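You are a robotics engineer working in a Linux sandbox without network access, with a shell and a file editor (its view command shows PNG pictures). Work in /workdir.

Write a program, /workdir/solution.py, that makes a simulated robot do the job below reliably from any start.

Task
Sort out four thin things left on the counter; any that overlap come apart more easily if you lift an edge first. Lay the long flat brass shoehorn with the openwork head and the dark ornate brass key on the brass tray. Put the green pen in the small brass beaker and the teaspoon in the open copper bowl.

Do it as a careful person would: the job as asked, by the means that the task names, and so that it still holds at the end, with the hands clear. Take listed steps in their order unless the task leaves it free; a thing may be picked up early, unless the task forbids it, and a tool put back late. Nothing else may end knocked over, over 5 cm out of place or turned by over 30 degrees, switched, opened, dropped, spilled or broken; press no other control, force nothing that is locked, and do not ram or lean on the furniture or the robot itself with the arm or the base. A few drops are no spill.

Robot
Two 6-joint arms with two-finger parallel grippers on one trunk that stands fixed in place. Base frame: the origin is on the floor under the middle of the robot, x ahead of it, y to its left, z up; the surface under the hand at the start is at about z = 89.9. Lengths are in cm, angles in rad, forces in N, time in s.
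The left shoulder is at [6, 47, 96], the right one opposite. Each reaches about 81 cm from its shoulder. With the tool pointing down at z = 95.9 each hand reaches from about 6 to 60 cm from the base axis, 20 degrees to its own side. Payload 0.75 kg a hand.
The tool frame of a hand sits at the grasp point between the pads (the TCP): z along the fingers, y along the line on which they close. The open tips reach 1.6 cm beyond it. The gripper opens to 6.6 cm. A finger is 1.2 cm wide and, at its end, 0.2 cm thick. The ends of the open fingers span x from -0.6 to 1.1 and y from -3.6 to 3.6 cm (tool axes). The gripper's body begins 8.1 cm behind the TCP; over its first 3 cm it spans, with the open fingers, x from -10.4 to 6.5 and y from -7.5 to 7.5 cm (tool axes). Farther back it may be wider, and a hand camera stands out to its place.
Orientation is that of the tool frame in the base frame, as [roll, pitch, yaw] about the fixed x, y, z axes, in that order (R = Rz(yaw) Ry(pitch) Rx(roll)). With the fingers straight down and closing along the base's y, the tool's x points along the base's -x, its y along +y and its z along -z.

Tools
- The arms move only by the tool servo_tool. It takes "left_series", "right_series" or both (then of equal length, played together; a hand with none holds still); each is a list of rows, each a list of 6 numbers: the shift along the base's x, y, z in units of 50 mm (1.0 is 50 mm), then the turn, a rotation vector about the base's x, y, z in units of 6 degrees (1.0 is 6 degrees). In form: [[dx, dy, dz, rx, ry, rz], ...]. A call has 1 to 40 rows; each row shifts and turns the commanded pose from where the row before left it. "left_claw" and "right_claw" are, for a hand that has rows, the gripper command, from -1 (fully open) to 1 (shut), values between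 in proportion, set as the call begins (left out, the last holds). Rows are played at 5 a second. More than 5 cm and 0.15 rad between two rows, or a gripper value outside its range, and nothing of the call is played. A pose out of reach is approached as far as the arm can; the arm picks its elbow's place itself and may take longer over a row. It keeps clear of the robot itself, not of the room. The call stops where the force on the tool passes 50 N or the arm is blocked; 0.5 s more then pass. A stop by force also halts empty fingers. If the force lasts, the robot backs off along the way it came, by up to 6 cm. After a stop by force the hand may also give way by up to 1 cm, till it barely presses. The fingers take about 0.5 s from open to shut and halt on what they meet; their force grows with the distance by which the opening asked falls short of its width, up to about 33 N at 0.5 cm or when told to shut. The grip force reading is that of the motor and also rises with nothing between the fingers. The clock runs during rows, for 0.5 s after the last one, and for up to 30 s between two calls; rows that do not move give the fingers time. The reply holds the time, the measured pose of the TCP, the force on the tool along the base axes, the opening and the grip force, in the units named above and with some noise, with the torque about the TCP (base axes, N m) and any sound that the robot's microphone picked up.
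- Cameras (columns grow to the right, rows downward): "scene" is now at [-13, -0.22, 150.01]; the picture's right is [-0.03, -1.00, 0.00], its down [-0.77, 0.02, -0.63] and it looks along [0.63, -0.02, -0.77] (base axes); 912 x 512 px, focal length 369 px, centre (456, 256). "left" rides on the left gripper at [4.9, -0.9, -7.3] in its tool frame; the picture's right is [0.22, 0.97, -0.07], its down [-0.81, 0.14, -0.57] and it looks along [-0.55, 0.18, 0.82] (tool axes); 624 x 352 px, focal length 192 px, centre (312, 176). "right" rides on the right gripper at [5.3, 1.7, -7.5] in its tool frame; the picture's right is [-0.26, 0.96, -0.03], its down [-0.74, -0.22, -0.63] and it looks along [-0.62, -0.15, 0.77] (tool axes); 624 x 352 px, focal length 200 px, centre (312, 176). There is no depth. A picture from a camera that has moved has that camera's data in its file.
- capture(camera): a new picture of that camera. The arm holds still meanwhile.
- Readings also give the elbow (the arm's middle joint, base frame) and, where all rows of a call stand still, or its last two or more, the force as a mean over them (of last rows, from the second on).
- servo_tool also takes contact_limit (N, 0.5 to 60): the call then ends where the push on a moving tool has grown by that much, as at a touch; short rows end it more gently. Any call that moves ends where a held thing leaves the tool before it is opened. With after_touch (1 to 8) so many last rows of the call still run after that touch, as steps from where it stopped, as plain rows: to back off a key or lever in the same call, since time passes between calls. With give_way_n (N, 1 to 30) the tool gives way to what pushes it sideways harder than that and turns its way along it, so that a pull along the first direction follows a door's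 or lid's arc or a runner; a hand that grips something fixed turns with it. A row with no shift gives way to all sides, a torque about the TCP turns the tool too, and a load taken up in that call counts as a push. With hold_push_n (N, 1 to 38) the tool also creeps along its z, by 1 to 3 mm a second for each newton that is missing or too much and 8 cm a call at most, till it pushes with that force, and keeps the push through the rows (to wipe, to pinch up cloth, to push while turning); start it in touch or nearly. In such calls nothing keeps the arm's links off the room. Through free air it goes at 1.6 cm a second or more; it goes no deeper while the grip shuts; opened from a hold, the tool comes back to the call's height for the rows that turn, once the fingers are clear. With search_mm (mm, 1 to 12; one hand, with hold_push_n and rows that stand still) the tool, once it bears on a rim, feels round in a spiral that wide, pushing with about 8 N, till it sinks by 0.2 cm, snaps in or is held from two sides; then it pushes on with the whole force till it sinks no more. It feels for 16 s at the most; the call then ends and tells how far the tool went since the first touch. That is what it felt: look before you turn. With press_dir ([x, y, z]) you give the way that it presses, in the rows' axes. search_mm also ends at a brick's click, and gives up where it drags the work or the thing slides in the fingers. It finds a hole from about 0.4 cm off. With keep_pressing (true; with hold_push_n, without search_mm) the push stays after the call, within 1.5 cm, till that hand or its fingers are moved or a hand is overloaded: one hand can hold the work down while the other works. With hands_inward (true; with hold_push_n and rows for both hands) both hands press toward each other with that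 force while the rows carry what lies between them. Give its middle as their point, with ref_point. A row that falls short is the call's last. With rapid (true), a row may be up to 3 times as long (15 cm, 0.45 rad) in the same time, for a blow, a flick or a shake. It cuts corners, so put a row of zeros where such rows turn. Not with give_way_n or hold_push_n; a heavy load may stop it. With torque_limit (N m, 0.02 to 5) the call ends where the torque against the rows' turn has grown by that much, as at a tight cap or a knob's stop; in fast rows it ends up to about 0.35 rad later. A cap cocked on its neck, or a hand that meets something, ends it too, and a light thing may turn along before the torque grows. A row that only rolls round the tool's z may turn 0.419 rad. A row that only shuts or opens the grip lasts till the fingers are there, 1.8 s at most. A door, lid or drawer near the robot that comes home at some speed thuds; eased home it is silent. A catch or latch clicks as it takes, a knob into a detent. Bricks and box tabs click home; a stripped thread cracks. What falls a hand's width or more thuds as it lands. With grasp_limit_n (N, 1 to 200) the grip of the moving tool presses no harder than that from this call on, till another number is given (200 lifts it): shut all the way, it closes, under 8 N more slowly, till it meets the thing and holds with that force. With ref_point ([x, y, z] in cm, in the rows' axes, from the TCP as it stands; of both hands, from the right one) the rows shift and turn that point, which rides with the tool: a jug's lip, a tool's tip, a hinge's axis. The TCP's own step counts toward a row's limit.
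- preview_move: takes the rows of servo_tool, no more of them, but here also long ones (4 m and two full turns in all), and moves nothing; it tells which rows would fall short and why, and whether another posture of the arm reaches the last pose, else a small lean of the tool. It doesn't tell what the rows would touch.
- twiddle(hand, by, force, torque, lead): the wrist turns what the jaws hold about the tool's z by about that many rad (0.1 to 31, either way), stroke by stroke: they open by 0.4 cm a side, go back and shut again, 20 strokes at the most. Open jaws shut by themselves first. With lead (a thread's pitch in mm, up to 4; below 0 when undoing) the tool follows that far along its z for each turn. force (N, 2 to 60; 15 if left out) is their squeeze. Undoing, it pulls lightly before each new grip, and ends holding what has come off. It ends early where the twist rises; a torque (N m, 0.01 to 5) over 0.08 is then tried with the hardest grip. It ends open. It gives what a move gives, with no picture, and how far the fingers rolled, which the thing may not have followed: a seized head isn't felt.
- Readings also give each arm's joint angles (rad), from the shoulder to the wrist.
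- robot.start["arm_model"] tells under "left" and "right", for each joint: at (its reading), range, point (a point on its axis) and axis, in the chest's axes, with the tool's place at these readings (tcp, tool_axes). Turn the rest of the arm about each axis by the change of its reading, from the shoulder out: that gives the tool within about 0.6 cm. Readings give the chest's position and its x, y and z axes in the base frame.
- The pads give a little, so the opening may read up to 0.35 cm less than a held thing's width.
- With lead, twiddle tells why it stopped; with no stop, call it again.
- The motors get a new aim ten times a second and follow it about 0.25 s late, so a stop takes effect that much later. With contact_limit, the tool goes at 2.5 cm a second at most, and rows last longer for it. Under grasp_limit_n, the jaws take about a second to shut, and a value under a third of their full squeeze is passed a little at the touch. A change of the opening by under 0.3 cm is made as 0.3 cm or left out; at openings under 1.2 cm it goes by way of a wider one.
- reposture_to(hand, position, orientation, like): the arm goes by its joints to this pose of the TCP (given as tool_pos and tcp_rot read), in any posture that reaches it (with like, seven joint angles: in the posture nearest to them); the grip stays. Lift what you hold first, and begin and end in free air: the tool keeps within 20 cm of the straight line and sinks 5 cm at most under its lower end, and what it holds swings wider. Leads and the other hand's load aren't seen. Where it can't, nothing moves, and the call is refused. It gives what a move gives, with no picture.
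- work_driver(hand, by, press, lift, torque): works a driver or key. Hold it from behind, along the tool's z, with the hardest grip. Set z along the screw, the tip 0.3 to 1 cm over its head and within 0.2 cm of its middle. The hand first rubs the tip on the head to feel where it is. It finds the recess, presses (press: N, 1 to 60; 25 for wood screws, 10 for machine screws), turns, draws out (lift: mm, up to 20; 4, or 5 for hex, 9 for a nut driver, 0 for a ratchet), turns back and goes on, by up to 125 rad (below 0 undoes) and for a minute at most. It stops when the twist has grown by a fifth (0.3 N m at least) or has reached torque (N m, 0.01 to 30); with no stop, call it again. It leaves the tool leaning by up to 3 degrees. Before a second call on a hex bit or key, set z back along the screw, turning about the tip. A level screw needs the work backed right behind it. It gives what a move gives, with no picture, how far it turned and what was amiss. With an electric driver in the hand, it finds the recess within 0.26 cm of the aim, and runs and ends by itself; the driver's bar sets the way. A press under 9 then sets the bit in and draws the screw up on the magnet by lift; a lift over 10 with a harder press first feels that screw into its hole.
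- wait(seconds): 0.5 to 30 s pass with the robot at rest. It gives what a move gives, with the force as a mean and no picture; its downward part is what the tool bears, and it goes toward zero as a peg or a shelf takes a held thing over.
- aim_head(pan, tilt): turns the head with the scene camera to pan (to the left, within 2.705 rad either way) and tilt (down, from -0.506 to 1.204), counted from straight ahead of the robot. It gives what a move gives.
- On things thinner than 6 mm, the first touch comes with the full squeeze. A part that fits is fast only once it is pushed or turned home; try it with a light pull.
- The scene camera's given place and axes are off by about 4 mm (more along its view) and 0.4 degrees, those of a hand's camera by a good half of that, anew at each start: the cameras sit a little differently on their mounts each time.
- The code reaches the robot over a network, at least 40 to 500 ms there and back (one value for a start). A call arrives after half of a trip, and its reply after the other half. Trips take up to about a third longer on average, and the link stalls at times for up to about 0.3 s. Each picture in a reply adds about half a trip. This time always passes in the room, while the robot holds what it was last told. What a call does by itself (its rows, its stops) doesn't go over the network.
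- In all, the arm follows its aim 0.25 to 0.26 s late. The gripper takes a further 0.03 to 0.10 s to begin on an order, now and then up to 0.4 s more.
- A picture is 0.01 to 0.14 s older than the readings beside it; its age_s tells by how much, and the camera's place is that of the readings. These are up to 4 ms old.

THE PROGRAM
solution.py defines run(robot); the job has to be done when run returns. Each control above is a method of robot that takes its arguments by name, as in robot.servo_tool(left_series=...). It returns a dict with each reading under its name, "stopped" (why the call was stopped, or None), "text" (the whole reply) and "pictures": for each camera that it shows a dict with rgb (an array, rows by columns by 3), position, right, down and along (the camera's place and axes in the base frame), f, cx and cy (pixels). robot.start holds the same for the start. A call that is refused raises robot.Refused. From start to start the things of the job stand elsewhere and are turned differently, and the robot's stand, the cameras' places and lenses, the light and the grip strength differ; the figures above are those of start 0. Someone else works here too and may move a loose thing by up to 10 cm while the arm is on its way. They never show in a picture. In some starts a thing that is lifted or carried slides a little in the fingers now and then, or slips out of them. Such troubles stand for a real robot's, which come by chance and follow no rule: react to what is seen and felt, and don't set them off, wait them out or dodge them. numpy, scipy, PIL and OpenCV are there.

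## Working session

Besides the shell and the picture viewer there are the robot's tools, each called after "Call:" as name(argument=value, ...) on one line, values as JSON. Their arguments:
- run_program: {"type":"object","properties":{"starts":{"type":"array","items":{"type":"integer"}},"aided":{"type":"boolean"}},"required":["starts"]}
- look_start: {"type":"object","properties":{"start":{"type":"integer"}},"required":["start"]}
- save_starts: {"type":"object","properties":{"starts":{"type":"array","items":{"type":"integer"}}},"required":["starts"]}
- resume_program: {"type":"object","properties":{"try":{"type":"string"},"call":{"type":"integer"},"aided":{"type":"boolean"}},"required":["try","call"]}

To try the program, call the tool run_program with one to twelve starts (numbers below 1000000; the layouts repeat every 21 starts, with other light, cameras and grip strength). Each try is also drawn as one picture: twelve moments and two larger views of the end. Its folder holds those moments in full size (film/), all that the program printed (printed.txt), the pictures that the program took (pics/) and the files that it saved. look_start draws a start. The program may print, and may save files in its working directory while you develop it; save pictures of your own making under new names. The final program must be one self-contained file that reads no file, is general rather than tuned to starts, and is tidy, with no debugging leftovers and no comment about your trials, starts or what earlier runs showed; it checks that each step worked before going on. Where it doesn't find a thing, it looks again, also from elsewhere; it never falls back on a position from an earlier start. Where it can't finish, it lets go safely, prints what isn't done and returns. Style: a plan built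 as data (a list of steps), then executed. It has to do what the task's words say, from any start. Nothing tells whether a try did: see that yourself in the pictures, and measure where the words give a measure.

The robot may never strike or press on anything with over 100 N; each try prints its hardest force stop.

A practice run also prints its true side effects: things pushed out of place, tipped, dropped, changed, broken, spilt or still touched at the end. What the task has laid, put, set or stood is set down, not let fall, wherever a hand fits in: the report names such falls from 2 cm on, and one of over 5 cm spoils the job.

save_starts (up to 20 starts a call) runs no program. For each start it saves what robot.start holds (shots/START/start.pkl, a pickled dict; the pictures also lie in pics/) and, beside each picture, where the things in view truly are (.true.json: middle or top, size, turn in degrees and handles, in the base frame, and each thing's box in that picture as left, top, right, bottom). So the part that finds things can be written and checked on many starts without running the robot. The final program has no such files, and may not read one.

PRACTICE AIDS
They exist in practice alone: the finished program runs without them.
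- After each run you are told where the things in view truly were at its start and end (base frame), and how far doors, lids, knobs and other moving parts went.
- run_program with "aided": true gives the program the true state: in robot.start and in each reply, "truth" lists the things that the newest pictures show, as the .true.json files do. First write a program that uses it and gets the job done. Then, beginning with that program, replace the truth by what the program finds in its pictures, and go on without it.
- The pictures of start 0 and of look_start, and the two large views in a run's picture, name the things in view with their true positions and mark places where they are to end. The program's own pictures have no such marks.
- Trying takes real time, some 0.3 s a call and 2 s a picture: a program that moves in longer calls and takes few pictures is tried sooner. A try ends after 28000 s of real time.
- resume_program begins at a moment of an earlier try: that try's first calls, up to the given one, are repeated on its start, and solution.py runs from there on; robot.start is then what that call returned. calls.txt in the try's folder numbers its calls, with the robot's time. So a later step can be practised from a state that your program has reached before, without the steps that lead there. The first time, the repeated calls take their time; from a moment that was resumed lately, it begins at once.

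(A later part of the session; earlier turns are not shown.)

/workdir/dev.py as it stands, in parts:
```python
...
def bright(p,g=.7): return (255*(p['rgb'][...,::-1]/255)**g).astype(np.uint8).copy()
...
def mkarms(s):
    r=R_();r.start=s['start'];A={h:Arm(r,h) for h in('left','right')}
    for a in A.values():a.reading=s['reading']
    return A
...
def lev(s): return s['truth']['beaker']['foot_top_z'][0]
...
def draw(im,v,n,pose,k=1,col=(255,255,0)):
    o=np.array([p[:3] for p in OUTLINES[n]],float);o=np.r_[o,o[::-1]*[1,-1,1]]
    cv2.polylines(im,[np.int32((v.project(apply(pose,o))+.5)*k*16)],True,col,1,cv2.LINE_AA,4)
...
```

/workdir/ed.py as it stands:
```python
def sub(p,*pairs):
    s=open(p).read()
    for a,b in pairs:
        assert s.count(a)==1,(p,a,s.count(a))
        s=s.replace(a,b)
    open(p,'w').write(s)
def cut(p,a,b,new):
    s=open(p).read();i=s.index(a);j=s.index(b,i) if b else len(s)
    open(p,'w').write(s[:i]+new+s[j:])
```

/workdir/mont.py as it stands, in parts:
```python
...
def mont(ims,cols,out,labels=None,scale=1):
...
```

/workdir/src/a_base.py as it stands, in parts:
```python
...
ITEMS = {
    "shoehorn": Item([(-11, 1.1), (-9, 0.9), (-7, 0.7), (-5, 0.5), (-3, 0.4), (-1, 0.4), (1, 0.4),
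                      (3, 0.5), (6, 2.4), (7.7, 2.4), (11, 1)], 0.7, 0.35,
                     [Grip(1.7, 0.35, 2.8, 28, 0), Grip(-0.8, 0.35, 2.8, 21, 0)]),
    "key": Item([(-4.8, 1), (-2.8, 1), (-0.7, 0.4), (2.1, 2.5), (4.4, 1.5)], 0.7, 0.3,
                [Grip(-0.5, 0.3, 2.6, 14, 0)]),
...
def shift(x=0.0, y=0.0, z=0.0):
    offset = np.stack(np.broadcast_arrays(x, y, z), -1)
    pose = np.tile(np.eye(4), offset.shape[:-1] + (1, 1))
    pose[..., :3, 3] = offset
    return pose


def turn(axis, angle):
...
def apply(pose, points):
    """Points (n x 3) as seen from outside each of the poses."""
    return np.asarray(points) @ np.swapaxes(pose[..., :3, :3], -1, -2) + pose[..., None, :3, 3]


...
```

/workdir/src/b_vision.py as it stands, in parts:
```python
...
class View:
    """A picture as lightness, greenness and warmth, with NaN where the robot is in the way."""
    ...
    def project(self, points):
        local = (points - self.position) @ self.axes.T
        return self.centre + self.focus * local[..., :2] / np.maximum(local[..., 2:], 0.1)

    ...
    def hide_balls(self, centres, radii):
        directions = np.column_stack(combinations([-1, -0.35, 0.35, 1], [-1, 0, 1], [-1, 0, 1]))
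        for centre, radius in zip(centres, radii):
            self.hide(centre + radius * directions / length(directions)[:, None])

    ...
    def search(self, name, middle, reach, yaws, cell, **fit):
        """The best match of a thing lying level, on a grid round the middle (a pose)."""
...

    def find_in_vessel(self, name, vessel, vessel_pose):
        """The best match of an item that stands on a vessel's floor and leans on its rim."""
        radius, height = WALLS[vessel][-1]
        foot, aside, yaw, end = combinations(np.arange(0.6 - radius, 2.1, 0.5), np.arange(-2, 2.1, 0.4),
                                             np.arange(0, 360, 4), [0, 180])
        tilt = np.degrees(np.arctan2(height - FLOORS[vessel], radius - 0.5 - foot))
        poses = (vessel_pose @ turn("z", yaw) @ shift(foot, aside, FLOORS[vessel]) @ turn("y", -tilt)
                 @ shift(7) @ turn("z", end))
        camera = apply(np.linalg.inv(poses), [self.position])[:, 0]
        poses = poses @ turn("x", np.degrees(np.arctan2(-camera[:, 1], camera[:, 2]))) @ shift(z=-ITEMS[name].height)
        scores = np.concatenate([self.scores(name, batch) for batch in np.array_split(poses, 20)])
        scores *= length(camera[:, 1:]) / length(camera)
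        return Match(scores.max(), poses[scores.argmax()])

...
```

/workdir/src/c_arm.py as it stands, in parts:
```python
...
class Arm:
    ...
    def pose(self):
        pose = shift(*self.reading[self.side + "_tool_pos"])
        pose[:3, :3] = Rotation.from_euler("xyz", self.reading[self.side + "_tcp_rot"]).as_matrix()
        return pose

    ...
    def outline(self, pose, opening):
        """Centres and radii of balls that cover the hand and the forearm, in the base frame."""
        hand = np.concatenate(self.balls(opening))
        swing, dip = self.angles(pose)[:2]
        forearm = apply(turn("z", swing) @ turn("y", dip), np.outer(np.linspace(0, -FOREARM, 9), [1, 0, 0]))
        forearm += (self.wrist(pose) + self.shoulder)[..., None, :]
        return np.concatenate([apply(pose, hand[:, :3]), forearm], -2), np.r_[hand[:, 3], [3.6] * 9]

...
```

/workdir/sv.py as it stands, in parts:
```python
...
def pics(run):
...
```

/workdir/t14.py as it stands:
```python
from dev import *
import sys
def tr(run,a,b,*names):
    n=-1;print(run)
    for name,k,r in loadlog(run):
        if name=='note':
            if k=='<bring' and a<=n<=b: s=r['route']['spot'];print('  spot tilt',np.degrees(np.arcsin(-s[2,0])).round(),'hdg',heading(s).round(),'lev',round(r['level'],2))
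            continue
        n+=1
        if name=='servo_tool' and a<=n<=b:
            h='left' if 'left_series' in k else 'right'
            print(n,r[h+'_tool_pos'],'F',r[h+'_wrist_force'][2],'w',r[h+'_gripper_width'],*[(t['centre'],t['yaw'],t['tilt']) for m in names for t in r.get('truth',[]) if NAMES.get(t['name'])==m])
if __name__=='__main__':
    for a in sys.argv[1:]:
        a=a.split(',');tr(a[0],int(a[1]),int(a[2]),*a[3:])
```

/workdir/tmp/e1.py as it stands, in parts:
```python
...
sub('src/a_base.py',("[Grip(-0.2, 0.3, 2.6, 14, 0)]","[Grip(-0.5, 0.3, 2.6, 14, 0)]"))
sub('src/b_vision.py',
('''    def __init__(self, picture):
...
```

Call:
run_program(starts=[15,16,17,18,19,21,22,29], aided=true)

```text
start 15: the program ran to its end; ended at 328 s after 182 calls; force stops 0; side effects: none; picture: runs/013_start15/film.png
truly, at the start (base frame, cm): brass big key middle [39.2, -18.4, 89.9], turned -89.0 degrees; tarnished brass tray middle [57.9, -20.3, 90.4], turned -89.0 degrees; teaspoon middle [45.8, -4.9, 90.4], turned -89.0 degrees; copper weighing bowl middle [59.7, 2.3, 92.2], turned 177.0 degrees; brass shoehorn middle [39.6, -6.1, 90.0], turned -9.0 degrees; pen middle [37.3, 12.1, 90.2], turned 145.0 degrees; brass beaker middle [61.1, 21.0, 93.4], turned 120.0 degrees
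truly, at the end (base frame, cm): brass big key middle [54.6, -16.5, 90.2], turned -20.0 degrees; tarnished brass tray middle [57.9, -20.3, 90.4], turned -89.0 degrees; teaspoon middle [61.3, 4.3, 93.5], turned -139.0 degrees; copper weighing bowl middle [59.7, 2.3, 92.2], turned 177.0 degrees; brass shoehorn middle [58.3, -19.9, 90.5], turned -30.0 degrees; pen middle [60.6, 19.0, 96.8], turned 76.0 degrees; brass beaker middle [61.1, 21.0, 93.4], turned 120.0 degrees; coin middle [51.1, 68.2, 89.8], turned -89.0 degrees; guarantee card middle [60.1, -37.7, 89.8], turned 1.0 degrees; mug middle [62.2, -59.2, 94.4], turned 111.0 degrees; coin middle [55.1, 68.7, 89.8], turned 91.0 degrees; card reader enter key middle [54.0, 73.1, 92.1], slid to -0.0 (shut 0.0, open 0.2); gift card middle [33.0, 81.5, 89.7], turned -9.0 degrees; card reader cancel key middle [53.5, 76.3, 92.1], slid to -0.0 (shut 0.0, open 0.2); steel teapot lid middle [61.4, -74.2, 101.0], turned 31.0 degrees; shop scale tare button middle [71.0, 42.9, 96.1], slid to -0.0 (shut 0.0, open 0.2)
truly, parts that move: card reader enter key slides from 0 (shut) to 2 (open) mm: -0 at the start, -0 to -0 on the way, -0 at the end; card reader five key slides from 0 (shut) to 2 (open) mm: -0 at the start, -0 to -0 on the way, -0 at the end; shop scale tare button slides from 0 (shut) to 2 (open) mm: -0 at the start, -0 to -0 on the way, -0 at the end; card reader cancel key slides from 0 (shut) to 2 (open) mm: -0 at the start, -0 to -0 on the way, -0 at the end; right stock cupboard door turns from 0 (shut) to 108 (open) degrees: 0 at the start, 0 to 0 on the way, 0 at the end; counter kettle bail turns from 0 (shut) to 70 (open) degrees: 0 at the start, 0 to 0 on the way, 0 at the end; left hot plate heat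 dial turns from 210 (shut) to 0 (open) degrees: 210 at the start, 210 to 210 on the way, 210 at the end; counter pressure cooker yoke turns from 0 (shut) to 70 (open) degrees: 0 at the start, 0 to 0 on the way, 0 at the end
Done: shoehorn to the tray
Done: key to the tray
Done: pen to the beaker
Done: teaspoon to the bowl

start 16: the program ran to its end; ended at 288 s after 189 calls; force stops 0; side effects: none; picture: runs/013_start16/film.png
truly, at the start (base frame, cm): brass big key middle [44.8, -15.1, 90.7], turned -96.0 degrees; tarnished brass tray middle [63.2, -19.2, 91.2], turned -96.0 degrees; teaspoon middle [53.0, -2.5, 91.1], turned -96.0 degrees; copper weighing bowl middle [61.5, 4.5, 92.9], turned -98.0 degrees; brass shoehorn middle [46.7, -2.9, 90.7], turned -16.0 degrees; pen middle [48.6, 19.6, 90.9], turned -1.0 degrees; brass beaker middle [62.8, 19.6, 94.2], turned -91.0 degrees
truly, at the end (base frame, cm): brass big key middle [59.6, -14.4, 91.0], turned -20.0 degrees; tarnished brass tray middle [63.2, -19.2, 91.2], turned -96.0 degrees; teaspoon middle [61.9, 7.0, 94.2], turned -129.0 degrees; copper weighing bowl middle [61.2, 4.3, 92.9], turned -96.0 degrees; brass shoehorn middle [63.6, -18.8, 91.3], turned -36.0 degrees; pen middle [62.9, 17.5, 97.5], turned 89.0 degrees; brass beaker middle [62.8, 19.6, 94.2], turned -91.0 degrees; mug middle [62.8, -58.4, 95.2], turned 104.0 degrees; guarantee card middle [63.2, -36.8, 90.6], turned -6.0 degrees; top right unit drawer middle [48.7, -64.9, 78.3], slid to 0.0 (shut 0.0, open 47.5); steel teapot middle [60.1, -73.2, 95.9], turned 24.0 degrees
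truly, parts that move: top right unit drawer slides from 0 (shut) to 475 (open) mm: 0 at the start, 0 to 0 on the way, 0 at the end; counter kettle bail turns from 0 (shut) to 70 (open) degrees: 0 at the start, 0 to 0 on the way, 0 at the end; right stock cupboard door turns from 0 (shut) to 108 (open) degrees: 0 at the start, 0 to 0 on the way, 0 at the end; left hot plate heat dial turns from 210 (shut) to 0 (open) degrees: 210 at the start, 210 to 210 on the way, 210 at the end; shop scale tare button slides from 0 (shut) to 2 (open) mm: -0 at the start, -0 to -0 on the way, -0 at the end; left stock cupboard door turns from 0 (shut) to 108 (open) degrees: 0 at the start, 0 to 0 on the way, 0 at the end; counter pressure cooker yoke turns from 0 (shut) to 70 (open) degrees: 0 at the start, 0 to 0 on the way, 0 at the end; counter clamp spindle slides from 0 (shut) to 16 (open) mm: -0 at the start, -0 to -0 on the way, -0 at the end
The key: it is not where it was seen
Done: shoehorn to the tray
Done: key to the tray
Done: pen to the beaker
Done: teaspoon to the bowl

start 17: the program ran to its end; ended at 285 s after 183 calls; force stops 0; side effects: none; picture: runs/013_start17/film.png
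truly, at the start (base frame, cm): brass big key middle [42.2, -21.9, 91.0], turned -87.0 degrees; tarnished brass tray middle [60.3, -22.3, 91.5], turned -92.0 degrees; teaspoon middle [48.3, -8.1, 91.5], turned -87.0 degrees; copper weighing bowl middle [57.8, 0.1, 93.3], turned -26.0 degrees; brass shoehorn middle [42.1, -9.6, 91.0], turned -7.0 degrees; pen middle [33.2, 14.1, 91.3], turned 7.0 degrees; brass beaker middle [62.8, 13.7, 94.5], turned 144.0 degrees; coin middle [50.3, 65.1, 90.9], turned -87.0 degrees; coin middle [54.2, 65.8, 90.9], turned -87.0 degrees; card reader enter key middle [53.0, 70.1, 93.2], slid to -0.0 (shut 0.0, open 0.2); gift card middle [31.6, 77.6, 90.8], turned -7.0 degrees; card reader cancel key middle [52.3, 73.4, 93.2], slid to -0.0 (shut 0.0, open 0.2)
truly, at the end (base frame, cm): brass big key middle [58.1, -18.0, 91.3], turned -29.0 degrees; tarnished brass tray middle [60.3, -22.3, 91.5], turned -92.0 degrees; teaspoon middle [54.3, 8.6, 94.5], turned -107.0 degrees; copper weighing bowl middle [52.6, 6.7, 93.3], turned -24.0 degrees; brass shoehorn middle [60.7, -21.9, 91.6], turned -32.0 degrees; pen middle [64.4, 12.4, 97.7], turned 142.0 degrees; brass beaker middle [62.7, 13.7, 94.5], turned 142.0 degrees; coin middle [50.3, 65.1, 90.9], turned -87.0 degrees; coin middle [54.2, 65.8, 90.9], turned -87.0 degrees; gift card middle [31.6, 77.6, 90.8], turned -7.0 degrees; card reader enter key middle [53.0, 70.1, 93.2], slid to -0.0 (shut 0.0, open 0.2); card reader cancel key middle [52.3, 73.4, 93.2], slid to -0.0 (shut 0.0, open 0.2); guarantee card middle [64.0, -40.3, 90.9], turned 3.0 degrees; mug middle [67.1, -61.6, 95.5], turned 113.0 degrees; shop scale tare button middle [71.3, 40.7, 97.2], slid to -0.0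 (shut 0.0, open 0.2)
truly, parts that move: card reader enter key slides from 0 (shut) to 2 (open) mm: -0 at the start, -0 to -0 on the way, -0 at the end; card reader cancel key slides from 0 (shut) to 2 (open) mm: -0 at the start, -0 to -0 on the way, -0 at the end; shop scale tare button slides from 0 (shut) to 2 (open) mm: -0 at the start, -0 to -0 on the way, -0 at the end; right stock cupboard door turns from 0 (shut) to 108 (open) degrees: 0 at the start, 0 to 0 on the way, 0 at the end; left hot plate heat dial turns from 210 (shut) to 0 (open) degrees: 210 at the start, 210 to 210 on the way, 210 at the end; counter kettle bail turns from 0 (shut) to 70 (open) degrees: 0 at the start, 0 to 0 on the way, 0 at the end; left stock cupboard door turns from 0 (shut) to 108 (open) degrees: 0 at the start, 0 to 0 on the way, 0 at the end; counter pressure cooker yoke turns from 0 (shut) to 70 (open) degrees: 0 at the start, 0 to 0 on the way, 0 at the end
Done: shoehorn to the tray
Done: key to the tray
Done: pen to the beaker
Done: teaspoon to the bowl

start 18: the program ran to its end; ended at 609 s after 271 calls; force stops 0; side effects: none; picture: runs/013_start18/film.png
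truly, at the start (base frame, cm): brass big key middle [46.3, -26.2, 91.2], turned -84.0 degrees; tarnished brass tray middle [65.1, -26.2, 91.7], turned -84.0 degrees; teaspoon middle [51.5, -12.1, 91.7], turned -84.0 degrees; copper weighing bowl middle [61.7, -3.4, 93.5], turned 150.0 degrees; brass shoehorn middle [45.4, -14.0, 91.2], turned -4.0 degrees; pen middle [38.1, 6.6, 91.5], turned 30.0 degrees; brass beaker middle [51.2, 11.0, 94.7], turned -93.0 degrees; coin middle [49.4, 61.1, 91.1], turned -84.0 degrees; gift card middle [30.0, 72.5, 91.0], turned -4.0 degrees; coin middle [53.3, 62.1, 91.1], turned -84.0 degrees; card reader middle [58.5, 69.7, 93.6], turned -76.0 degrees
truly, at the end (base frame, cm): brass big key middle [69.1, -31.1, 92.0], turned -30.0 degrees; tarnished brass tray middle [65.1, -26.2, 91.7], turned -84.0 degrees; teaspoon middle [63.3, -2.3, 94.6], turned -150.0 degrees; copper weighing bowl middle [61.7, -3.4, 93.5], turned 150.0 degrees; brass shoehorn middle [65.5, -25.7, 91.8], turned -24.0 degrees; pen middle [52.6, 9.4, 97.9], turned 132.0 degrees; brass beaker middle [51.2, 11.0, 94.7], turned -93.0 degrees; coin middle [49.4, 61.1, 91.1], turned -84.0 degrees; gift card middle [30.0, 72.5, 91.0], turned -4.0 degrees; card reader enter key middle [51.8, 66.2, 93.4], slid to -0.0 (shut 0.0, open 0.2); coin middle [53.3, 62.1, 91.1], turned -84.0 degrees; card reader cancel key middle [50.9, 69.4, 93.4], slid to -0.0 (shut 0.0, open 0.2); card reader middle [58.5, 69.7, 93.6], turned -76.0 degrees
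truly, parts that move: card reader enter key slides from 0 (shut) to 2 (open) mm: -0 at the start, -0 to -0 on the way, -0 at the end; card reader cancel key slides from 0 (shut) to 2 (open) mm: -0 at the start, -0 to -0 on the way, -0 at the end; right stock cupboard door turns from 0 (shut) to 108 (open) degrees: 0 at the start, 0 to 0 on the way, 0 at the end; counter kettle bail turns from 0 (shut) to 70 (open) degrees: -0 at the start, -0 to -0 on the way, -0 at the end; left hot plate heat dial turns from 210 (shut) to 0 (open) degrees: 210 at the start, 210 to 210 on the way, 210 at the end; card reader five key slides from 0 (shut) to 2 (open) mm: -0 at the start, -0 to -0 on the way, -0 at the end; shop scale tare button slides from 0 (shut) to 2 (open) mm: -0 at the start, -0 to -0 on the way, -0 at the end; left stock cupboard door turns from 0 (shut) to 108 (open) degrees: 0 at the start, 0 to 0 on the way, 0 at the end
The key: the key is not to be seen
The key: it is not where it was seen
The key: the key is not to be seen
The pen: it is not where it was seen
The key: the key is not to be seen
The key: the key is not to be seen
The key: it is not where it was seen
The key: the key is not to be seen
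Done: shoehorn to the tray
Done: key to the tray
Done: pen to the beaker
Done: teaspoon to the bowl

start 19: the program ran to its end; ended at 314 s after 204 calls; force stops 0; side effects: none; picture: runs/013_start19/film.png
truly, at the start (base frame, cm): brass big key middle [51.7, -30.6, 90.7], turned -84.0 degrees; tarnished brass tray middle [69.5, -29.3, 91.2], turned -92.0 degrees; teaspoon middle [57.0, -16.5, 91.2], turned -84.0 degrees; copper weighing bowl middle [66.2, -7.4, 92.9], turned -157.0 degrees; brass shoehorn middle [50.9, -18.3, 90.7], turned -4.0 degrees; pen middle [45.5, 3.8, 90.9], turned 68.0 degrees; brass beaker middle [62.8, 18.0, 94.2], turned 34.0 degrees; gift card middle [35.5, 68.2, 90.5], turned -4.0 degrees; coin middle [54.9, 56.7, 90.6], turned -84.0 degrees; card reader enter key middle [57.3, 61.9, 92.9], slid to -0.0 (shut 0.0, open 0.2); card reader cancel key middle [56.5, 65.1, 92.9], slid to -0.0 (shut 0.0, open 0.2); coin middle [58.8, 57.7, 90.6], turned -84.0 degrees; card reader five key middle [60.0, 64.3, 93.5], slid to -0.0 (shut 0.0, open 0.2)
truly, at the end (base frame, cm): brass big key middle [66.3, -25.3, 91.0], turned -19.0 degrees; tarnished brass tray middle [69.5, -29.3, 91.2], turned -92.0 degrees; teaspoon middle [67.4, -5.0, 94.2], turned -150.0 degrees; copper weighing bowl middle [66.2, -7.4, 92.9], turned -157.0 degrees; brass shoehorn middle [69.9, -28.9, 91.3], turned -32.0 degrees; pen middle [65.0, 17.5, 97.6], turned -9.0 degrees; brass beaker middle [62.9, 18.0, 94.2], turned 34.0 degrees; gift card middle [35.5, 68.2, 90.5], turned -4.0 degrees; coin middle [54.9, 56.7, 90.6], turned -84.0 degrees; card reader enter key middle [57.3, 61.9, 92.9], slid to -0.0 (shut 0.0,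 open 0.2); card reader cancel key middle [56.5, 65.1, 92.9], slid to -0.0 (shut 0.0, open 0.2); coin middle [58.8, 57.7, 90.6], turned -84.0 degrees; card reader five key middle [60.0, 64.3, 93.5], slid to -0.0 (shut 0.0, open 0.2)
truly, parts that move: card reader enter key slides from 0 (shut) to 2 (open) mm: -0 at the start, -0 to -0 on the way, -0 at the end; card reader cancel key slides from 0 (shut) to 2 (open) mm: -0 at the start, -0 to -0 on the way, -0 at the end; card reader five key slides from 0 (shut) to 2 (open) mm: -0 at the start, -0 to -0 on the way, -0 at the end; right stock cupboard door turns from 0 (shut) to 108 (open) degrees: 0 at the start, 0 to 0 on the way, 0 at the end; counter kettle bail turns from 0 (shut) to 70 (open) degrees: 0 at the start, 0 to 0 on the way, 0 at the end; left hot plate heat dial turns from 210 (shut) to 0 (open) degrees: 210 at the start, 210 to 210 on the way, 210 at the end; shop scale tare button slides from 0 (shut) to 2 (open) mm: -0 at the start, -0 to -0 on the way, -0 at the end; left stock cupboard door turns from 0 (shut) to 108 (open) degrees: 0 at the start, 0 to 0 on the way, 0 at the end
The pen: stopped in row 5 (left hand): the held thing left the tool; the commanded pose is now the measured one
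Done: shoehorn to the tray
Done: key to the tray
Done: pen to the beaker
Done: teaspoon to the bowl

start 21: the program ran to its end; ended at 294 s after 191 calls; force stops 0; side effects: none; picture: runs/013_start21/film.png
truly, at the start (base frame, cm): brass big key middle [44.7, -24.6, 90.2], turned -96.0 degrees; tarnished brass tray middle [62.5, -28.8, 90.7], turned -101.0 degrees; teaspoon middle [52.8, -11.9, 90.6], turned -96.0 degrees; copper weighing bowl middle [63.3, -4.6, 92.4], turned -6.0 degrees; brass shoehorn middle [46.4, -12.4, 90.2], turned -16.0 degrees; pen middle [43.4, 4.5, 90.4], turned 163.0 degrees; brass beaker middle [57.8, 22.2, 93.7], turned -98.0 degrees; gift card middle [49.2, 75.4, 90.0], turned -16.0 degrees
truly, at the end (base frame, cm): brass big key middle [57.7, -32.4, 90.5], turned 173.0 degrees; tarnished brass tray middle [62.5, -28.8, 90.7], turned -101.0 degrees; teaspoon middle [63.6, -2.2, 93.6], turned -131.0 degrees; copper weighing bowl middle [63.2, -4.6, 92.4], turned -6.0 degrees; brass shoehorn middle [61.8, -27.7, 90.9], turned 18.0 degrees; pen middle [57.7, 20.0, 97.1], turned -84.0 degrees; brass beaker middle [57.9, 22.2, 93.7], turned -98.0 degrees; guarantee card middle [63.4, -46.1, 90.0], turned -6.0 degrees; gift card middle [49.2, 75.4, 90.0], turned -16.0 degrees; mug middle [63.3, -67.7, 94.7], turned 104.0 degrees; coin middle [65.8, 60.2, 90.0], turned -96.0 degrees
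truly, parts that move: right stock cupboard door turns from 0 (shut) to 108 (open) degrees: 0 at the start, 0 to 0 on the way, 0 at the end; counter kettle bail turns from 0 (shut) to 70 (open) degrees: -0 at the start, -0 to -0 on the way, -0 at the end; left hot plate heat dial turns from 210 (shut) to 0 (open) degrees: 210 at the start, 210 to 210 on the way, 210 at the end; left stock cupboard door turns from 0 (shut) to 108 (open) degrees: 0 at the start, 0 to 0 on the way, 0 at the end; counter pressure cooker yoke turns from 0 (shut) to 70 (open) degrees: 0 at the start, 0 to 0 on the way, 0 at the end
The key: it is not where it was seen
Done: shoehorn to the tray
Done: key to the tray
Done: pen to the beaker
Done: teaspoon to the bowl

start 22: the program ran to its end; ended at 544 s after 261 calls; force stops 0; side effects: brass beaker tipped; brass beaker was pushed out of place; teaspoon was let fall 2 cm into its place; picture: runs/013_start22/film.png
truly, at the start (base frame, cm): brass big key middle [49.1, -23.4, 89.7], turned -83.0 degrees; tarnished brass tray middle [67.7, -24.6, 90.2], turned -85.0 degrees; teaspoon middle [54.2, -9.2, 90.2], turned -83.0 degrees; copper weighing bowl middle [64.8, 2.1, 92.0], turned 83.0 degrees; brass shoehorn middle [48.2, -11.1, 89.7], turned -3.0 degrees; pen middle [34.4, 16.5, 90.0], turned -87.0 degrees; brass beaker middle [58.8, 22.2, 93.2], turned 84.0 degrees
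truly, at the end (base frame, cm): brass big key middle [63.7, -21.0, 90.0], turned 2.0 degrees; tarnished brass tray middle [67.6, -24.6, 90.2], turned -86.0 degrees; teaspoon middle [64.5, 3.5, 93.1], turned -148.0 degrees; copper weighing bowl middle [63.4, 1.4, 92.0], turned 87.0 degrees; brass shoehorn middle [66.4, -24.1, 90.6], turned 148.0 degrees; pen middle [59.6, 4.8, 90.0], turned -130.0 degrees; brass beaker middle [59.4, 22.1, 92.3], turned -2.0 degrees; coin middle [51.3, 64.0, 89.6], turned -83.0 degrees; gift card middle [31.7, 75.2, 89.5], turned -3.0 degrees; card reader enter key middle [53.6, 69.2, 91.9], slid to -0.0 (shut 0.0, open 0.2); coin middle [55.2, 65.0, 89.6], turned -83.0 degrees; card reader cancel key middle [52.7, 72.3, 91.9], slid to -0.0 (shut 0.0, open 0.2); card reader five key middle [56.3, 71.6, 92.5], slid to -0.0 (shut 0.0, open 0.2)
truly, parts that move: card reader five key slides from 0 (shut) to 2 (open) mm: -0 at the start, -0 to -0 on the way, -0 at the end; card reader cancel key slides from 0 (shut) to 2 (open) mm: -0 at the start, -0 to -0 on the way, -0 at the end; shop scale tare button slides from 0 (shut) to 2 (open) mm: -0 at the start, -0 to -0 on the way, -0 at the end; left stock cupboard door turns from 0 (shut) to 108 (open) degrees: 0 at the start, 0 to 0 on the way, 0 at the end; counter kettle bail turns from 0 (shut) to 70 (open) degrees: 0 at the start, 0 to 0 on the way, 0 at the end; right stock cupboard door turns from 0 (shut) to 108 (open) degrees: 0 at the start, 0 to 0 on the way, 0 at the end; left hot plate heat dial turns from 210 (shut) to 0 (open) degrees: 210 at the start, 210 to 210 on the way, 210 at the end; counter pressure cooker yoke turns from 0 (shut) to 70 (open) degrees: 0 at the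 start, 0 to 0 on the way, 0 at the end
The pen: no hand can reach it and take it there
The pen: the beaker is not to be seen
The pen: no hand can reach it and take it there
The pen: the beaker is not to be seen
The pen: the beaker is not to be seen
The pen: the beaker is not to be seen
The pen: the beaker is not to be seen
Done: shoehorn to the tray
Done: key to the tray
Not done: pen to the beaker
Done: teaspoon to the bowl

start 29: the program ran to its end; ended at 295 s after 176 calls; force stops 0; side effects: none; picture: runs/013_start29/film.png
truly, at the start (base frame, cm): brass big key middle [48.7, -27.6, 90.7], turned -83.0 degrees; tarnished brass tray middle [67.5, -27.5, 91.2], turned -83.0 degrees; teaspoon middle [53.9, -13.5, 91.1], turned -83.0 degrees; copper weighing bowl middle [60.2, -4.5, 92.9], turned -86.0 degrees; brass shoehorn middle [47.8, -15.3, 90.7], turned -3.0 degrees; pen middle [33.5, -6.0, 90.9], turned 84.0 degrees; brass beaker middle [66.3, 6.1, 94.2], turned 121.0 degrees; gift card middle [31.9, 71.1, 90.5], turned -3.0 degrees; coin middle [51.4, 59.7, 90.5], turned -83.0 degrees; card reader enter key middle [53.7, 64.9, 92.9], slid to -0.0 (shut 0.0, open 0.2); coin middle [55.3, 60.7, 90.5], turned -83.0 degrees; card reader cancel key middle [52.9, 68.1, 92.9], slid to -0.0 (shut 0.0, open 0.2); card reader five key middle [56.4, 67.3, 93.5], slid to -0.0 (shut 0.0, open 0.2)
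truly, at the end (base frame, cm): brass big key middle [63.4, -24.0, 91.0], turned -8.0 degrees; tarnished brass tray middle [67.5, -27.5, 91.2], turned -83.0 degrees; teaspoon middle [61.2, -2.8, 94.0], turned -122.0 degrees; copper weighing bowl middle [60.2, -4.5, 92.9], turned -86.0 degrees; brass shoehorn middle [67.9, -27.0, 91.2], turned -23.0 degrees; pen middle [68.4, 5.1, 97.5], turned -21.0 degrees; brass beaker middle [66.4, 5.9, 94.2], turned 120.0 degrees; gift card middle [31.9, 71.1, 90.5], turned -3.0 degrees; coin middle [51.4, 59.7, 90.5], turned -83.0 degrees; card reader enter key middle [53.7, 64.9, 92.9], slid to -0.0 (shut 0.0, open 0.2); coin middle [55.3, 60.7, 90.5], turned -83.0 degrees; card reader middle [60.4, 68.4, 93.1], turned -75.0 degrees
truly, parts that move: card reader enter key slides from 0 (shut) to 2 (open) mm: -0 at the start, -0 to -0 on the way, -0 at the end; card reader cancel key slides from 0 (shut) to 2 (open) mm: -0 at the start, -0 to -0 on the way, -0 at the end; card reader five key slides from 0 (shut) to 2 (open) mm: -0 at the start, -0 to -0 on the way, -0 at the end; right stock cupboard door turns from 0 (shut) to 108 (open) degrees: 0 at the start, 0 to 0 on the way, 0 at the end; counter kettle bail turns from 0 (shut) to 70 (open) degrees: 0 at the start, 0 to 0 on the way, 0 at the end; left hot plate heat dial turns from 210 (shut) to 0 (open) degrees: 210 at the start, 210 to 210 on the way, 210 at the end; counter pressure cooker yoke turns from 0 (shut) to 70 (open) degrees: 0 at the start, 0 to 0 on the way, 0 at the end; counter clamp spindle slides from 0 (shut) to 16 (open) mm: -0 at the start, -0 to -0 on the way, -0 at the end
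Done: shoehorn to the tray
Done: key to the tray
Done: pen to the beaker
Done: teaspoon to the bowl
```

```bash
cd /workdir && python3 rep.py 13.22 | head -9 | cut -c1-220; python3 rep.py 13.18 | head -11 | cut -c1-250; python3 t13.py 13 | cut -c1-170; python3 - <<'E'
from sv import *
P=pics('13.22');print([(n,s['cam'][0],s['state']['held'][:2]) for n,s in P.items() if s['state'] and s['state']['held']])
E
```

```text
== 13.22
 #4 t10  co.43 be.71 bo.63 tr.50 pe.56T.01 ke.51T.09 sh.59T.15 te.67T.10  lev 0.50 [-0.71  0.05]
 #25 t47  co.43 be.71 bo.62 tr.49 pe.56T.03A.56 ke.51T.09A.51 sh.57T.14A.58 te.68T.09A.68  lev 0.04 [-0.12  0.01]
   shoehorn r>tray c2.8 g1.7 l14 c0 s-1| 0.62 0.44 0.34 0.37 0.33 e[-0.1  0.   0.3] w0.70 off[-0.4 -0.1] m0.41/0.0 m0.37/0.4 down dz0.0 sag0.3 w0.26 err[-0.9  0.5  0.5] 
 #61 t109  co.44 be.71 bo.63 tr.51 pe.56T.03A.56 ke.51T.21A.52 sh.39T.41A.38 te.68T.15A.68  lev 0.04 [-0.56 -0.07]
   key r>tray c2.6 g-0.5 l-7 c0 s-1| 0.53 0.65 0.44 0.37 0.26 e[ 0.6 -0.  -0.1] w0.18 off[-0.7 -0.7] m0.46/0.2 m0.43/0.5 down dz0.0 sag0.4 w0.13 err[-1.4 -0.1  0.9] 
 #98 t165  co.43 be.71 bo.63 tr.52 pe.56T.04A.56 ke.51T.51A.51 sh.41T.41A.44 te.68T.14A.68  lev 0.04 [-0.88 -0.68]
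   pen l>beaker c1.7 g-2.6 l7 c0 s+1| 0.55 0.45 0.47 0.46 0.45 e[-0.   0.   0.1] w0.85 off[ 0.1 -0.2] m0.72/0.2 m0.29/0.9 down dz0.1 sag-0.5 w0.86 err[-0.9 -2.4  0.3] beaker moved [ 0.6 -0.1] beaker moved [ 0.6 -0.1] bea
 #152 t279  co.43 be.21 bo.62 tr.50 pe.48T.04A.09 ke.50T.50A.50 sh.46T.40A.46 te.69T.16A.69 co.04 be.17 bo.21 tr.20 co.10 be.26 bo.20 tr.22 peV.03  lev 1.74 [-0.11 -0.19] BAD beaker [  7.66 -60.74]
== 13.18
 #4 t7  co.50 be.72 bo.60 tr.46 pe.63T.02 ke.57T.14 sh.54T.22 te.59T.06  lev -1.00 [ 1.33 -0.29] BAD tray [ 2.72 -1.04]
 #20 t41  co.51 be.73 bo.59 tr.40 pe.61T.08A.61 ke.57T.11A.57 sh.55T.18A.55 te.60T.08A.60  lev -0.16 [ 0.38 -0.26]
   shoehorn r>tray c1.7 g1.7 l14 c0 s-1| 0.54 0.53 0.41 0.39 0.32 e[ 0.2 -0.2  0. ] w0.69 off[-0.7  0.4] m0.34/0.5 m0.31/0.2 down dz0.0 sag-0.3 w0.69 err[-0.3 -0.1  0.1] 
 #61 t115  co.51 be.72 bo.60 tr.46 pe.61T.02A.63 ke.54T.20A.54 sh.32T.43A.35 te.60T.06A.60  lev -0.16 [-0.22  0.16]
   key r>tray c3.5 g-0.5 l-7 c0 s-1| 0.58 0.67 0.50 0.44 0.37 e[-0.1  0.   0.1] w0.89 off[-0.5 -0.1] m0.43/0.9 m0.36/0.7 down dz-0.2 sag0.2 w0.89 err[ 1.2 -0.7 -0.2]   
 #110 t216  co.51 be.72 bo.60 tr.45 pe.61T.07A.62 ke.26T.22A.23 sh.48T.52A.47 te.61T.22A.61 co.34 be.70 bo.10 tr.19 ke.28T.03A.06 co.20 be.14 bo.34 tr.48 ke.17T.14A.22  lev -0.16 [-0.1  -0.33]
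 #111 t216  co.51 be.73 bo.59 tr.44 pe.61T.06A.63 ke.27T.20A.27 sh.39T.42A.39 te.60T.23A.60  lev -0.16 [-0.19 -0.4 ] BAD key [-11.31  -3.62]
   key r>tray c8.2 g-0.5 l7 c0 s+1| 0.25 0.19 !!!take t231 it is not where it was seen   
 #131 t283  co.50 be.72 bo.60 tr.47 pe.62T.05A.62 ke.23T.24A.23 sh.41T.44A.41 te.60T.23A.60 co.34 be.70 bo.13 tr.16 ke.23T.04A.07 co.20 be.14 bo.36 tr.47 ke.16T.18A.13  lev -0.16 [-0.14 -0.34]
 #132 t283  co.51 be.72 bo.59 tr.45 pe.63T.03A.63 ke.24T.26A.26 sh.38T.42A.38 te.59T.09A.59  lev -0.16 [-0.21 -0.21]
 13.15 pen: [#138 pen jumps [-0.7 -1.3 -1.6] yaw -10]
 13.15 teaspoon: [#176 teaspoon jumps [ 1.1  0.7 -2. ] yaw -4]
 13.16 shoehorn: [#65 key jumps [-1.2 -6.1  0. ] yaw +10] [#67 key jumps [-0.4 -2.6  0. ] yaw -6]
 13.16 pen: #132 d[ 0.4 -0.8 -0.7] w1.08 [#143 pen jumps [-0.3 -2.2 -2.1] yaw -11]
 13.16 teaspoon: #173 d[ 0.2  0.8 -0.1] w0.48 [#183 teaspoon jumps [ 1.2  1.4 -2.6] yaw +0]
 13.17 pen: #121 d[-0.4  0.4 -0.7] w1.06 [#134 pen jumps [-0.4 -2.7 -2.2] yaw +65] [#144 bowl jumps [-5.2  6.6  0. ] yaw +2]
 13.17 teaspoon: #163 d[-0.4 -0.8 -0.4] w0.48 [#177 teaspoon jumps [ 0.2  1.2 -2.9] yaw +1]
 13.18 key: [#136 pen jumps [0.9 5.4 0. ] yaw +0]
 13.18 pen: #191 d[-1.2  0.7 -1.7] w1.09 [#202 pen jumps [ 0.1 -2.2 -3.4] yaw +35]
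 13.18 teaspoon: [#265 teaspoon jumps [ 0.7  0.5 -2.4] yaw +2]
 13.19 pen: #116 d[-1.2  0.   2.4] w0.00
 13.19 pen: #144 d[-0.3 -0.7 -1.2] w0.90 [#156 pen jumps [ 1.5  1.2 -1.5] yaw -19]
 13.19 teaspoon: [#198 teaspoon jumps [ 0.9  0.8 -2.3] yaw +6]
 13.21 shoehorn: [#66 key jumps [-2.   7.9  0. ] yaw +17]
 13.21 pen: #134 d[ 0.4 -0.  -0.6] w0.84 [#145 pen jumps [-1.4 -2.5 -1.8] yaw +36]
 13.21 teaspoon: [#185 teaspoon jumps [ 0.5  0.9 -1.7] yaw +7]
 13.22 shoehorn: #47 d[ 0.4 -0.1 -0.8] w0.70
 13.22 key: #81 d[ 0.  -0.1 -0.7] w0.18 #84 d[-0.4 -0.1 -0.3] w0.13 [#93 key jumps [ 0.9 -0.5 -2.2] yaw +1]
 13.22 pen: #121 d[0.1 0.1 0.9] w0.83 #127 d[-0.5  0.1  0.8] w0.86 [#127 beaker jumps [ 0.  -1.7  0.6] yaw -2] [#128 beaker jumps [ 0.7  2.1 -1.4] yaw -64] [#133 pen jump
 13.22 teaspoon: #241 d[0.7 1.5 0.1] w0.19 [#255 teaspoon jumps [ 1.7  0.8 -2.5] yaw +1]
 13.29 key: #83 d[0.5 0.3 0.2] w0.92
 13.29 pen: #119 d[-0.8 -1.2  0.7] w0.85 [#134 pen jumps [ 0.8 -1.7 -1. ] yaw -6]
[(43, 'r', 'sh'), (46, 'r', 'sh'), (49, 'r', 'sh'), (50, 's', 'sh'), (54, 's', 'sh'), (55, 'r', 'sh'), (80, 'r', 'ke'), (83, 'r', 'ke'), (86, 'r', 'ke'), (87, 's', 'ke'), (91, 's', 'ke'), (92, 'r', 'ke'), (118, 'l', 'pe'), (120, 'l', 'pe'), (124, 'l', 'pe'), (125, 's', 'pe'), (131, 's', 'pe'), (132, 'l', 'pe'), (237, 'r', 'te'), (240, 'r', 'te'), (244, 'r', 'te'), (245, 's', 'te'), (253, 's', 'te'), (254, 'r', 'te')]
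```

```bash
cd /workdir && python3 t14.py 13.22,117,133,pen,beaker 13.18,189,203,pen 13.17,130,134,pen; python3 sv.py 13.22 118 120 124 125 132 55 13.18 191 195 111
```

```text
13.22
117 [34.27, 19.04, 91.25] F 16.9 w 1.07 ([34.5, 16.4, 90.0], -87.0, 2) ([58.8, 22.2, 93.2], 84.0, 0)
119 [34.51, 18.96, 94.18] F 0.2 w 0.85 ([34.7, 16.2, 93.1], -88.0, 60) ([58.8, 22.2, 93.2], 84.0, 0)
121 [50.03, 21.54, 109.62] F -6.7 w 0.83 ([47.3, 20.5, 107.5], 180.0, 31) ([58.8, 22.2, 93.2], 84.0, 0)
122 [58.44, 22.75, 109.49] F -4.6 w 0.83 ([58.2, 20.8, 106.3], -112.0, 88) ([58.8, 22.2, 93.2], 84.0, 0)
123 [58.91, 22.73, 109.53] F -3.9 w 0.83 ([58.7, 20.8, 106.3], -111.0, 88) ([58.8, 22.2, 93.2], 84.0, 0)
126 [58.81, 22.61, 107.52] F 5.8 w 0.83 ([58.6, 20.7, 104.3], -107.0, 89) ([58.8, 22.2, 93.2], 84.0, 0)
127 [58.63, 22.47, 105.12] F 6.6 w 0.86 ([58.5, 19.7, 102.2], -95.0, 95) ([58.8, 20.5, 93.8], 82.0, 26)
128 [58.66, 22.57, 102.49] F 6.0 w 0.86 ([58.5, 19.7, 99.6], -95.0, 95) ([59.5, 22.6, 92.4], 18.0, 77)
129 [58.7, 22.55, 101.37] F 6.3 w 0.86 ([58.5, 19.7, 98.5], -95.0, 95) ([59.5, 22.6, 92.4], 18.0, 77)
130 [58.75, 22.61, 101.07] F 5.7 w 0.86 ([58.6, 19.8, 98.2], -95.0, 95) ([59.5, 22.6, 92.4], 18.0, 77)
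  spot tilt 85.0 hdg 92.0 lev 89.54
133 [58.81, 22.67, 101.1] F 5.0 w 2.18 ([60.0, 4.6, 90.0], -133.0, 179) ([59.4, 22.1, 92.3], -2.0, 87)
13.18
189 [37.04, 10.84, 95.34] F -5.8 w 1.09 ([39.0, 12.2, 94.3], 29.0, 5)
191 [51.38, 10.68, 110.1] F 6.0 w 1.09 ([51.8, 11.2, 109.2], 94.0, 85)
192 [51.61, 11.01, 110.58] F -6.2 w 1.09 ([52.1, 11.5, 109.7], 98.0, 85)
195 [51.6, 11.47, 108.49] F 5.8 w 1.09 ([52.1, 11.9, 107.6], 94.0, 85)
196 [51.71, 11.42, 106.06] F 6.4 w 1.09 ([52.4, 11.8, 105.2], 95.0, 85)
197 [51.68, 11.28, 103.56] F 5.5 w 1.09 ([52.5, 11.7, 102.6], 95.0, 85)
198 [51.66, 11.23, 102.62] F 5.2 w 1.09 ([52.5, 11.6, 101.7], 96.0, 85)
199 [51.62, 11.27, 102.23] F 4.2 w 1.09 ([52.5, 11.6, 101.3], 96.0, 85)
  spot tilt 85.0 hdg 74.0 lev 90.84
202 [51.65, 11.24, 102.08] F 1.8 w 2.18 ([52.6, 9.4, 97.9], 132.0, 105)
203 [51.65, 11.24, 102.05] F -1.7 w 2.18 ([52.6, 9.4, 97.9], 132.0, 105)
13.17
130 [63.85, 14.81, 102.27] F 4.4 w 1.06 ([64.8, 15.1, 100.3], 78.0, 86)
131 [63.86, 14.83, 101.88] F 5.8 w 1.06 ([64.8, 15.1, 99.9], 77.0, 85)
  spot tilt 85.0 hdg 109.0 lev 90.59
134 [63.89, 14.89, 101.72] F 4.5 w 2.17 ([64.4, 12.4, 97.7], 142.0, 101)
```

View /workdir/tmp/z.png

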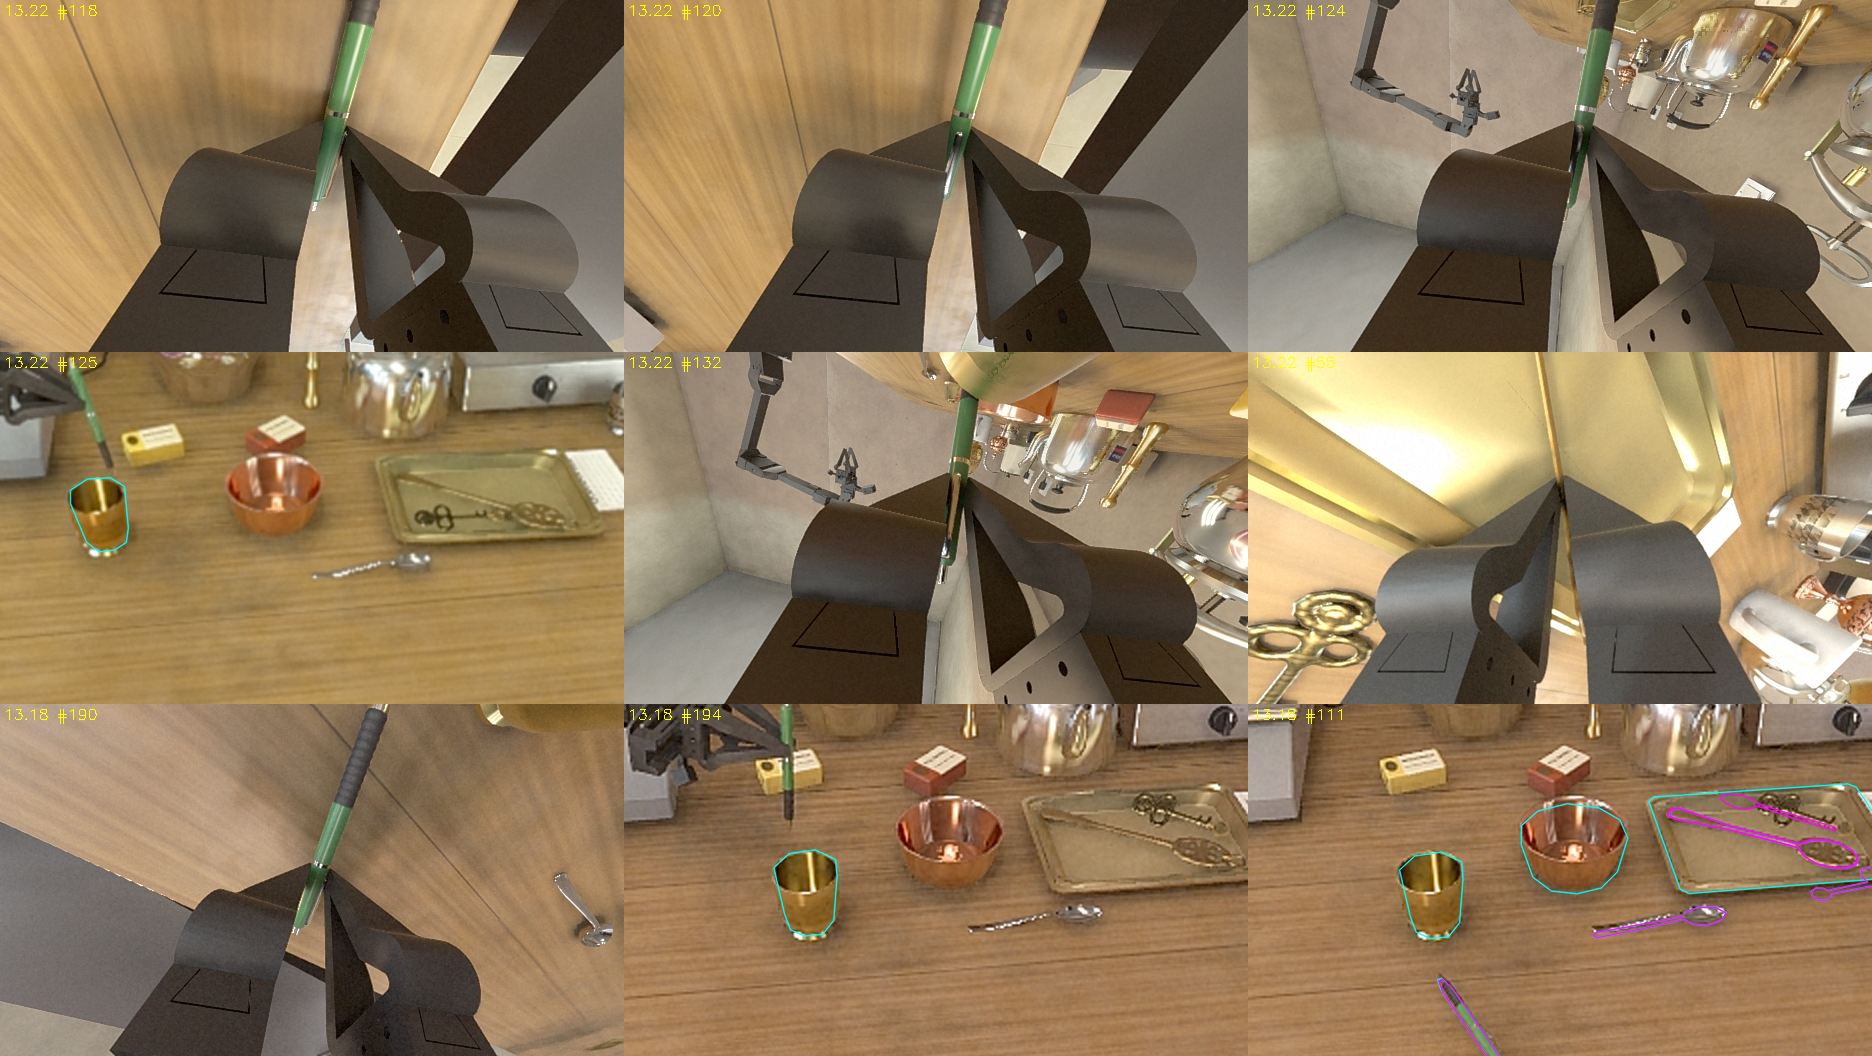

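```bash
cd /workdir && python3 - <<'E'
from ed import *
sub('src/b_vision.py',('''    def find_in_vessel(self''','''    def facing(self, name, axes):
        """Poses of an item that lies along the x of these poses and shows the camera its outline."""
        camera = apply(np.linalg.inv(axes), [self.position])[..., 0, :]
        return axes @ turn("x", np.degrees(np.arctan2(-camera[..., 1], camera[..., 2]))) @ shift(z=-ITEMS[name].height)

    def find_held(self, name, pose):
        middle = self.facing(name, pose @ shift(z=ITEMS[name].height))
        return self.search(name, middle, (2.5, 3), np.arange(-24, 25, 2), 0.15)

    def find_in_vessel(self'''),
('''        poses = poses @ turn("x", np.degrees(np.arctan2(-camera[:, 1], camera[:, 2]))) @ shift(z=-ITEMS[name].height)
''','''        poses = self.facing(name, poses)
'''))
E
cat > t17.py <<'E'
from sv import *
ims=[];ls=[]
for a in sys.argv[1:]:
    for d in sorted(glob.glob('runs/%03d_*'%int(a))):
        run=a+'.'+d.split('start')[1]
        for n,s in pics(run).items():
            st=s['state']
            if not st or st['held']!='pen' or s['cam']!='scene': continue
            ro=st['route'];As=mkarms(s);A=As[ro['side']];pose=A.pose@np.linalg.inv(ro['grasp']);t=s['truth']['pen']
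            if pose[2,3]<st['level']+13: continue
            v=View(s['pic'],st.get('off',0))
            for b in As.values(): c,r=b.outline(b.pose,b.opening);v.hide_balls(c,r+1.3)
            m=v.find_held('pen',pose)
            ray=pose[:3,3]-v.position;R=turn('z',-np.degrees(np.arctan2(ray[1],ray[0])))[:3,:3]
            c0=apply(pose,[[0,0,.5]])[0];tr=t['centre']-np.r_[s['truth']['beaker']['centre'][:2],lev(s)]+st['poses']['beaker'][:3,3]-c0
            e=R@(apply(m.pose,[[0,0,.5]])[0]-c0);tip=R@(apply(m.pose,[[6,0,.5]])-apply(pose,[[6,0,.5]]))[0]
            print('%6s %.2f hand %4.0f true %s est %s tip %s'%(run,m.score,np.degrees(np.arctan2(*(R@A.pose[:3,2])[1::-1])),(R@tr).round(1),e[1:].round(1),tip[1:].round(1)))
            im=cv2.resize(bright(s['pic']),None,fx=2,fy=2,interpolation=cv2.INTER_CUBIC);draw(im,v,'pen',m.pose,2,(255,0,255))
            u,w=np.int32(v.project(c0)*2);ims.append(im[w-70:w+130,u-60:u+60]);ls.append(run)
print(t.keys());mont(ims,12,'tmp/z.png',ls)
E
python3 t17.py 9 10 12 13
```

```text
   9.1 0.22 hand -104 true [-0.2 -0.2  0.2] est [-0.1 -0.2] tip [-0.  -0.2]
   9.2 0.41 hand -103 true [-1.3 -1.  -0.9] est [-0.5 -2.6] tip [-0.1 -2.5]
 10.11 0.25 hand  -40 true [-0.1 -0.5 -0.1] est [-0.4 -0.3] tip [-0.5 -0.3]
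 10.12 0.04 hand   26 true [-0.1  0.4 -1.2] est [-1.5 -1.8] tip [-0.3 -1.9]
  10.5 0.27 hand  -41 true [ 0.2  0.4 -0.8] est [ 0.6 -1.1] tip [ 0.5 -1.1]
  10.7 0.43 hand  -95 true [-1.1 -1.1 -0.1] est [-1.1 -0.7] tip [-0.9 -0.7]
  10.8 0.11 hand  -24 true [ 1.6  0.9 -1. ] est [1.2 0. ] tip [1.2 0. ]
  10.9 0.29 hand  -49 true [ 0.3 -1.3  0.4] est [-0.9  0.4] tip [-0.8  0.5]
 12.10 0.19 hand -112 true [-0.1 -0.2 -0. ] est [ 0.1 -0.7] tip [ 0.4 -0.6]
 12.13 0.11 hand  -20 true [ 1.1 -0.2  0.1] est [ 0.5 -0.2] tip [ 0.  -0.3]
 12.14 0.29 hand -124 true [-0.4 -0.4 -0.5] est [-0.4 -1.1] tip [ 0.3 -0.7]
  12.3 0.33 hand -124 true [-1.1 -1.3 -1. ] est [-0.9 -2. ] tip [-0.6 -1.8]
  12.4 0.05 hand   36 true [0.5 0.  0.5] est [ 0.5 -2.4] tip [ 0.6 -2.4]
  12.5 0.42 hand  -56 true [-0.5 -0.9 -1. ] est [-0.6 -1.5] tip [-0.6 -1.5]
  12.6 0.08 hand   13 true [-0.2  0.2 -0.8] est [-0.6 -2.1] tip [-2.8 -1.6]
  12.9 0.13 hand  -16 true [ 0.1 -0.3 -0.1] est [ 0.8 -1.9] tip [-0.5 -1.9]
 13.15 0.29 hand  -95 true [ 0.  -0.4  0. ] est [-0.3 -0.4] tip [-0.6 -0.4]
 13.16 0.20 hand  -86 true [0.2 0.3 0.9] est [0.3 0.1] tip [0.2 0.1]
 13.17 0.12 hand  -81 true [1.8 1.4 1. ] est [1.6 1.8] tip [2.  1.8]
 13.18 0.14 hand -115 true [1.3 0.9 2. ] est [1.2 2.7] tip [1.4 2.7]
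 13.19 0.01 hand    1 true [ 0.  -0.9  0.5] est [ 1.7 -1.1] tip [-0.3 -1.5]
 13.21 0.22 hand -106 true [1.2 0.2 0.8] est [0.4 1.1] tip [0.9 1.2]
 13.22 0.33 hand -106 true [-0.5 -1.  -0.1] est [-1.3 -0.4] tip [-2.4 -0.4]
 13.29 0.07 hand  -20 true [ 0.9  0.2 -1. ] est [-1.1  2.8] tip [-2.   2.7]
dict_keys(['name', 'centre', 'size', 'yaw', 'tilt', 'foot_top_z'])
```

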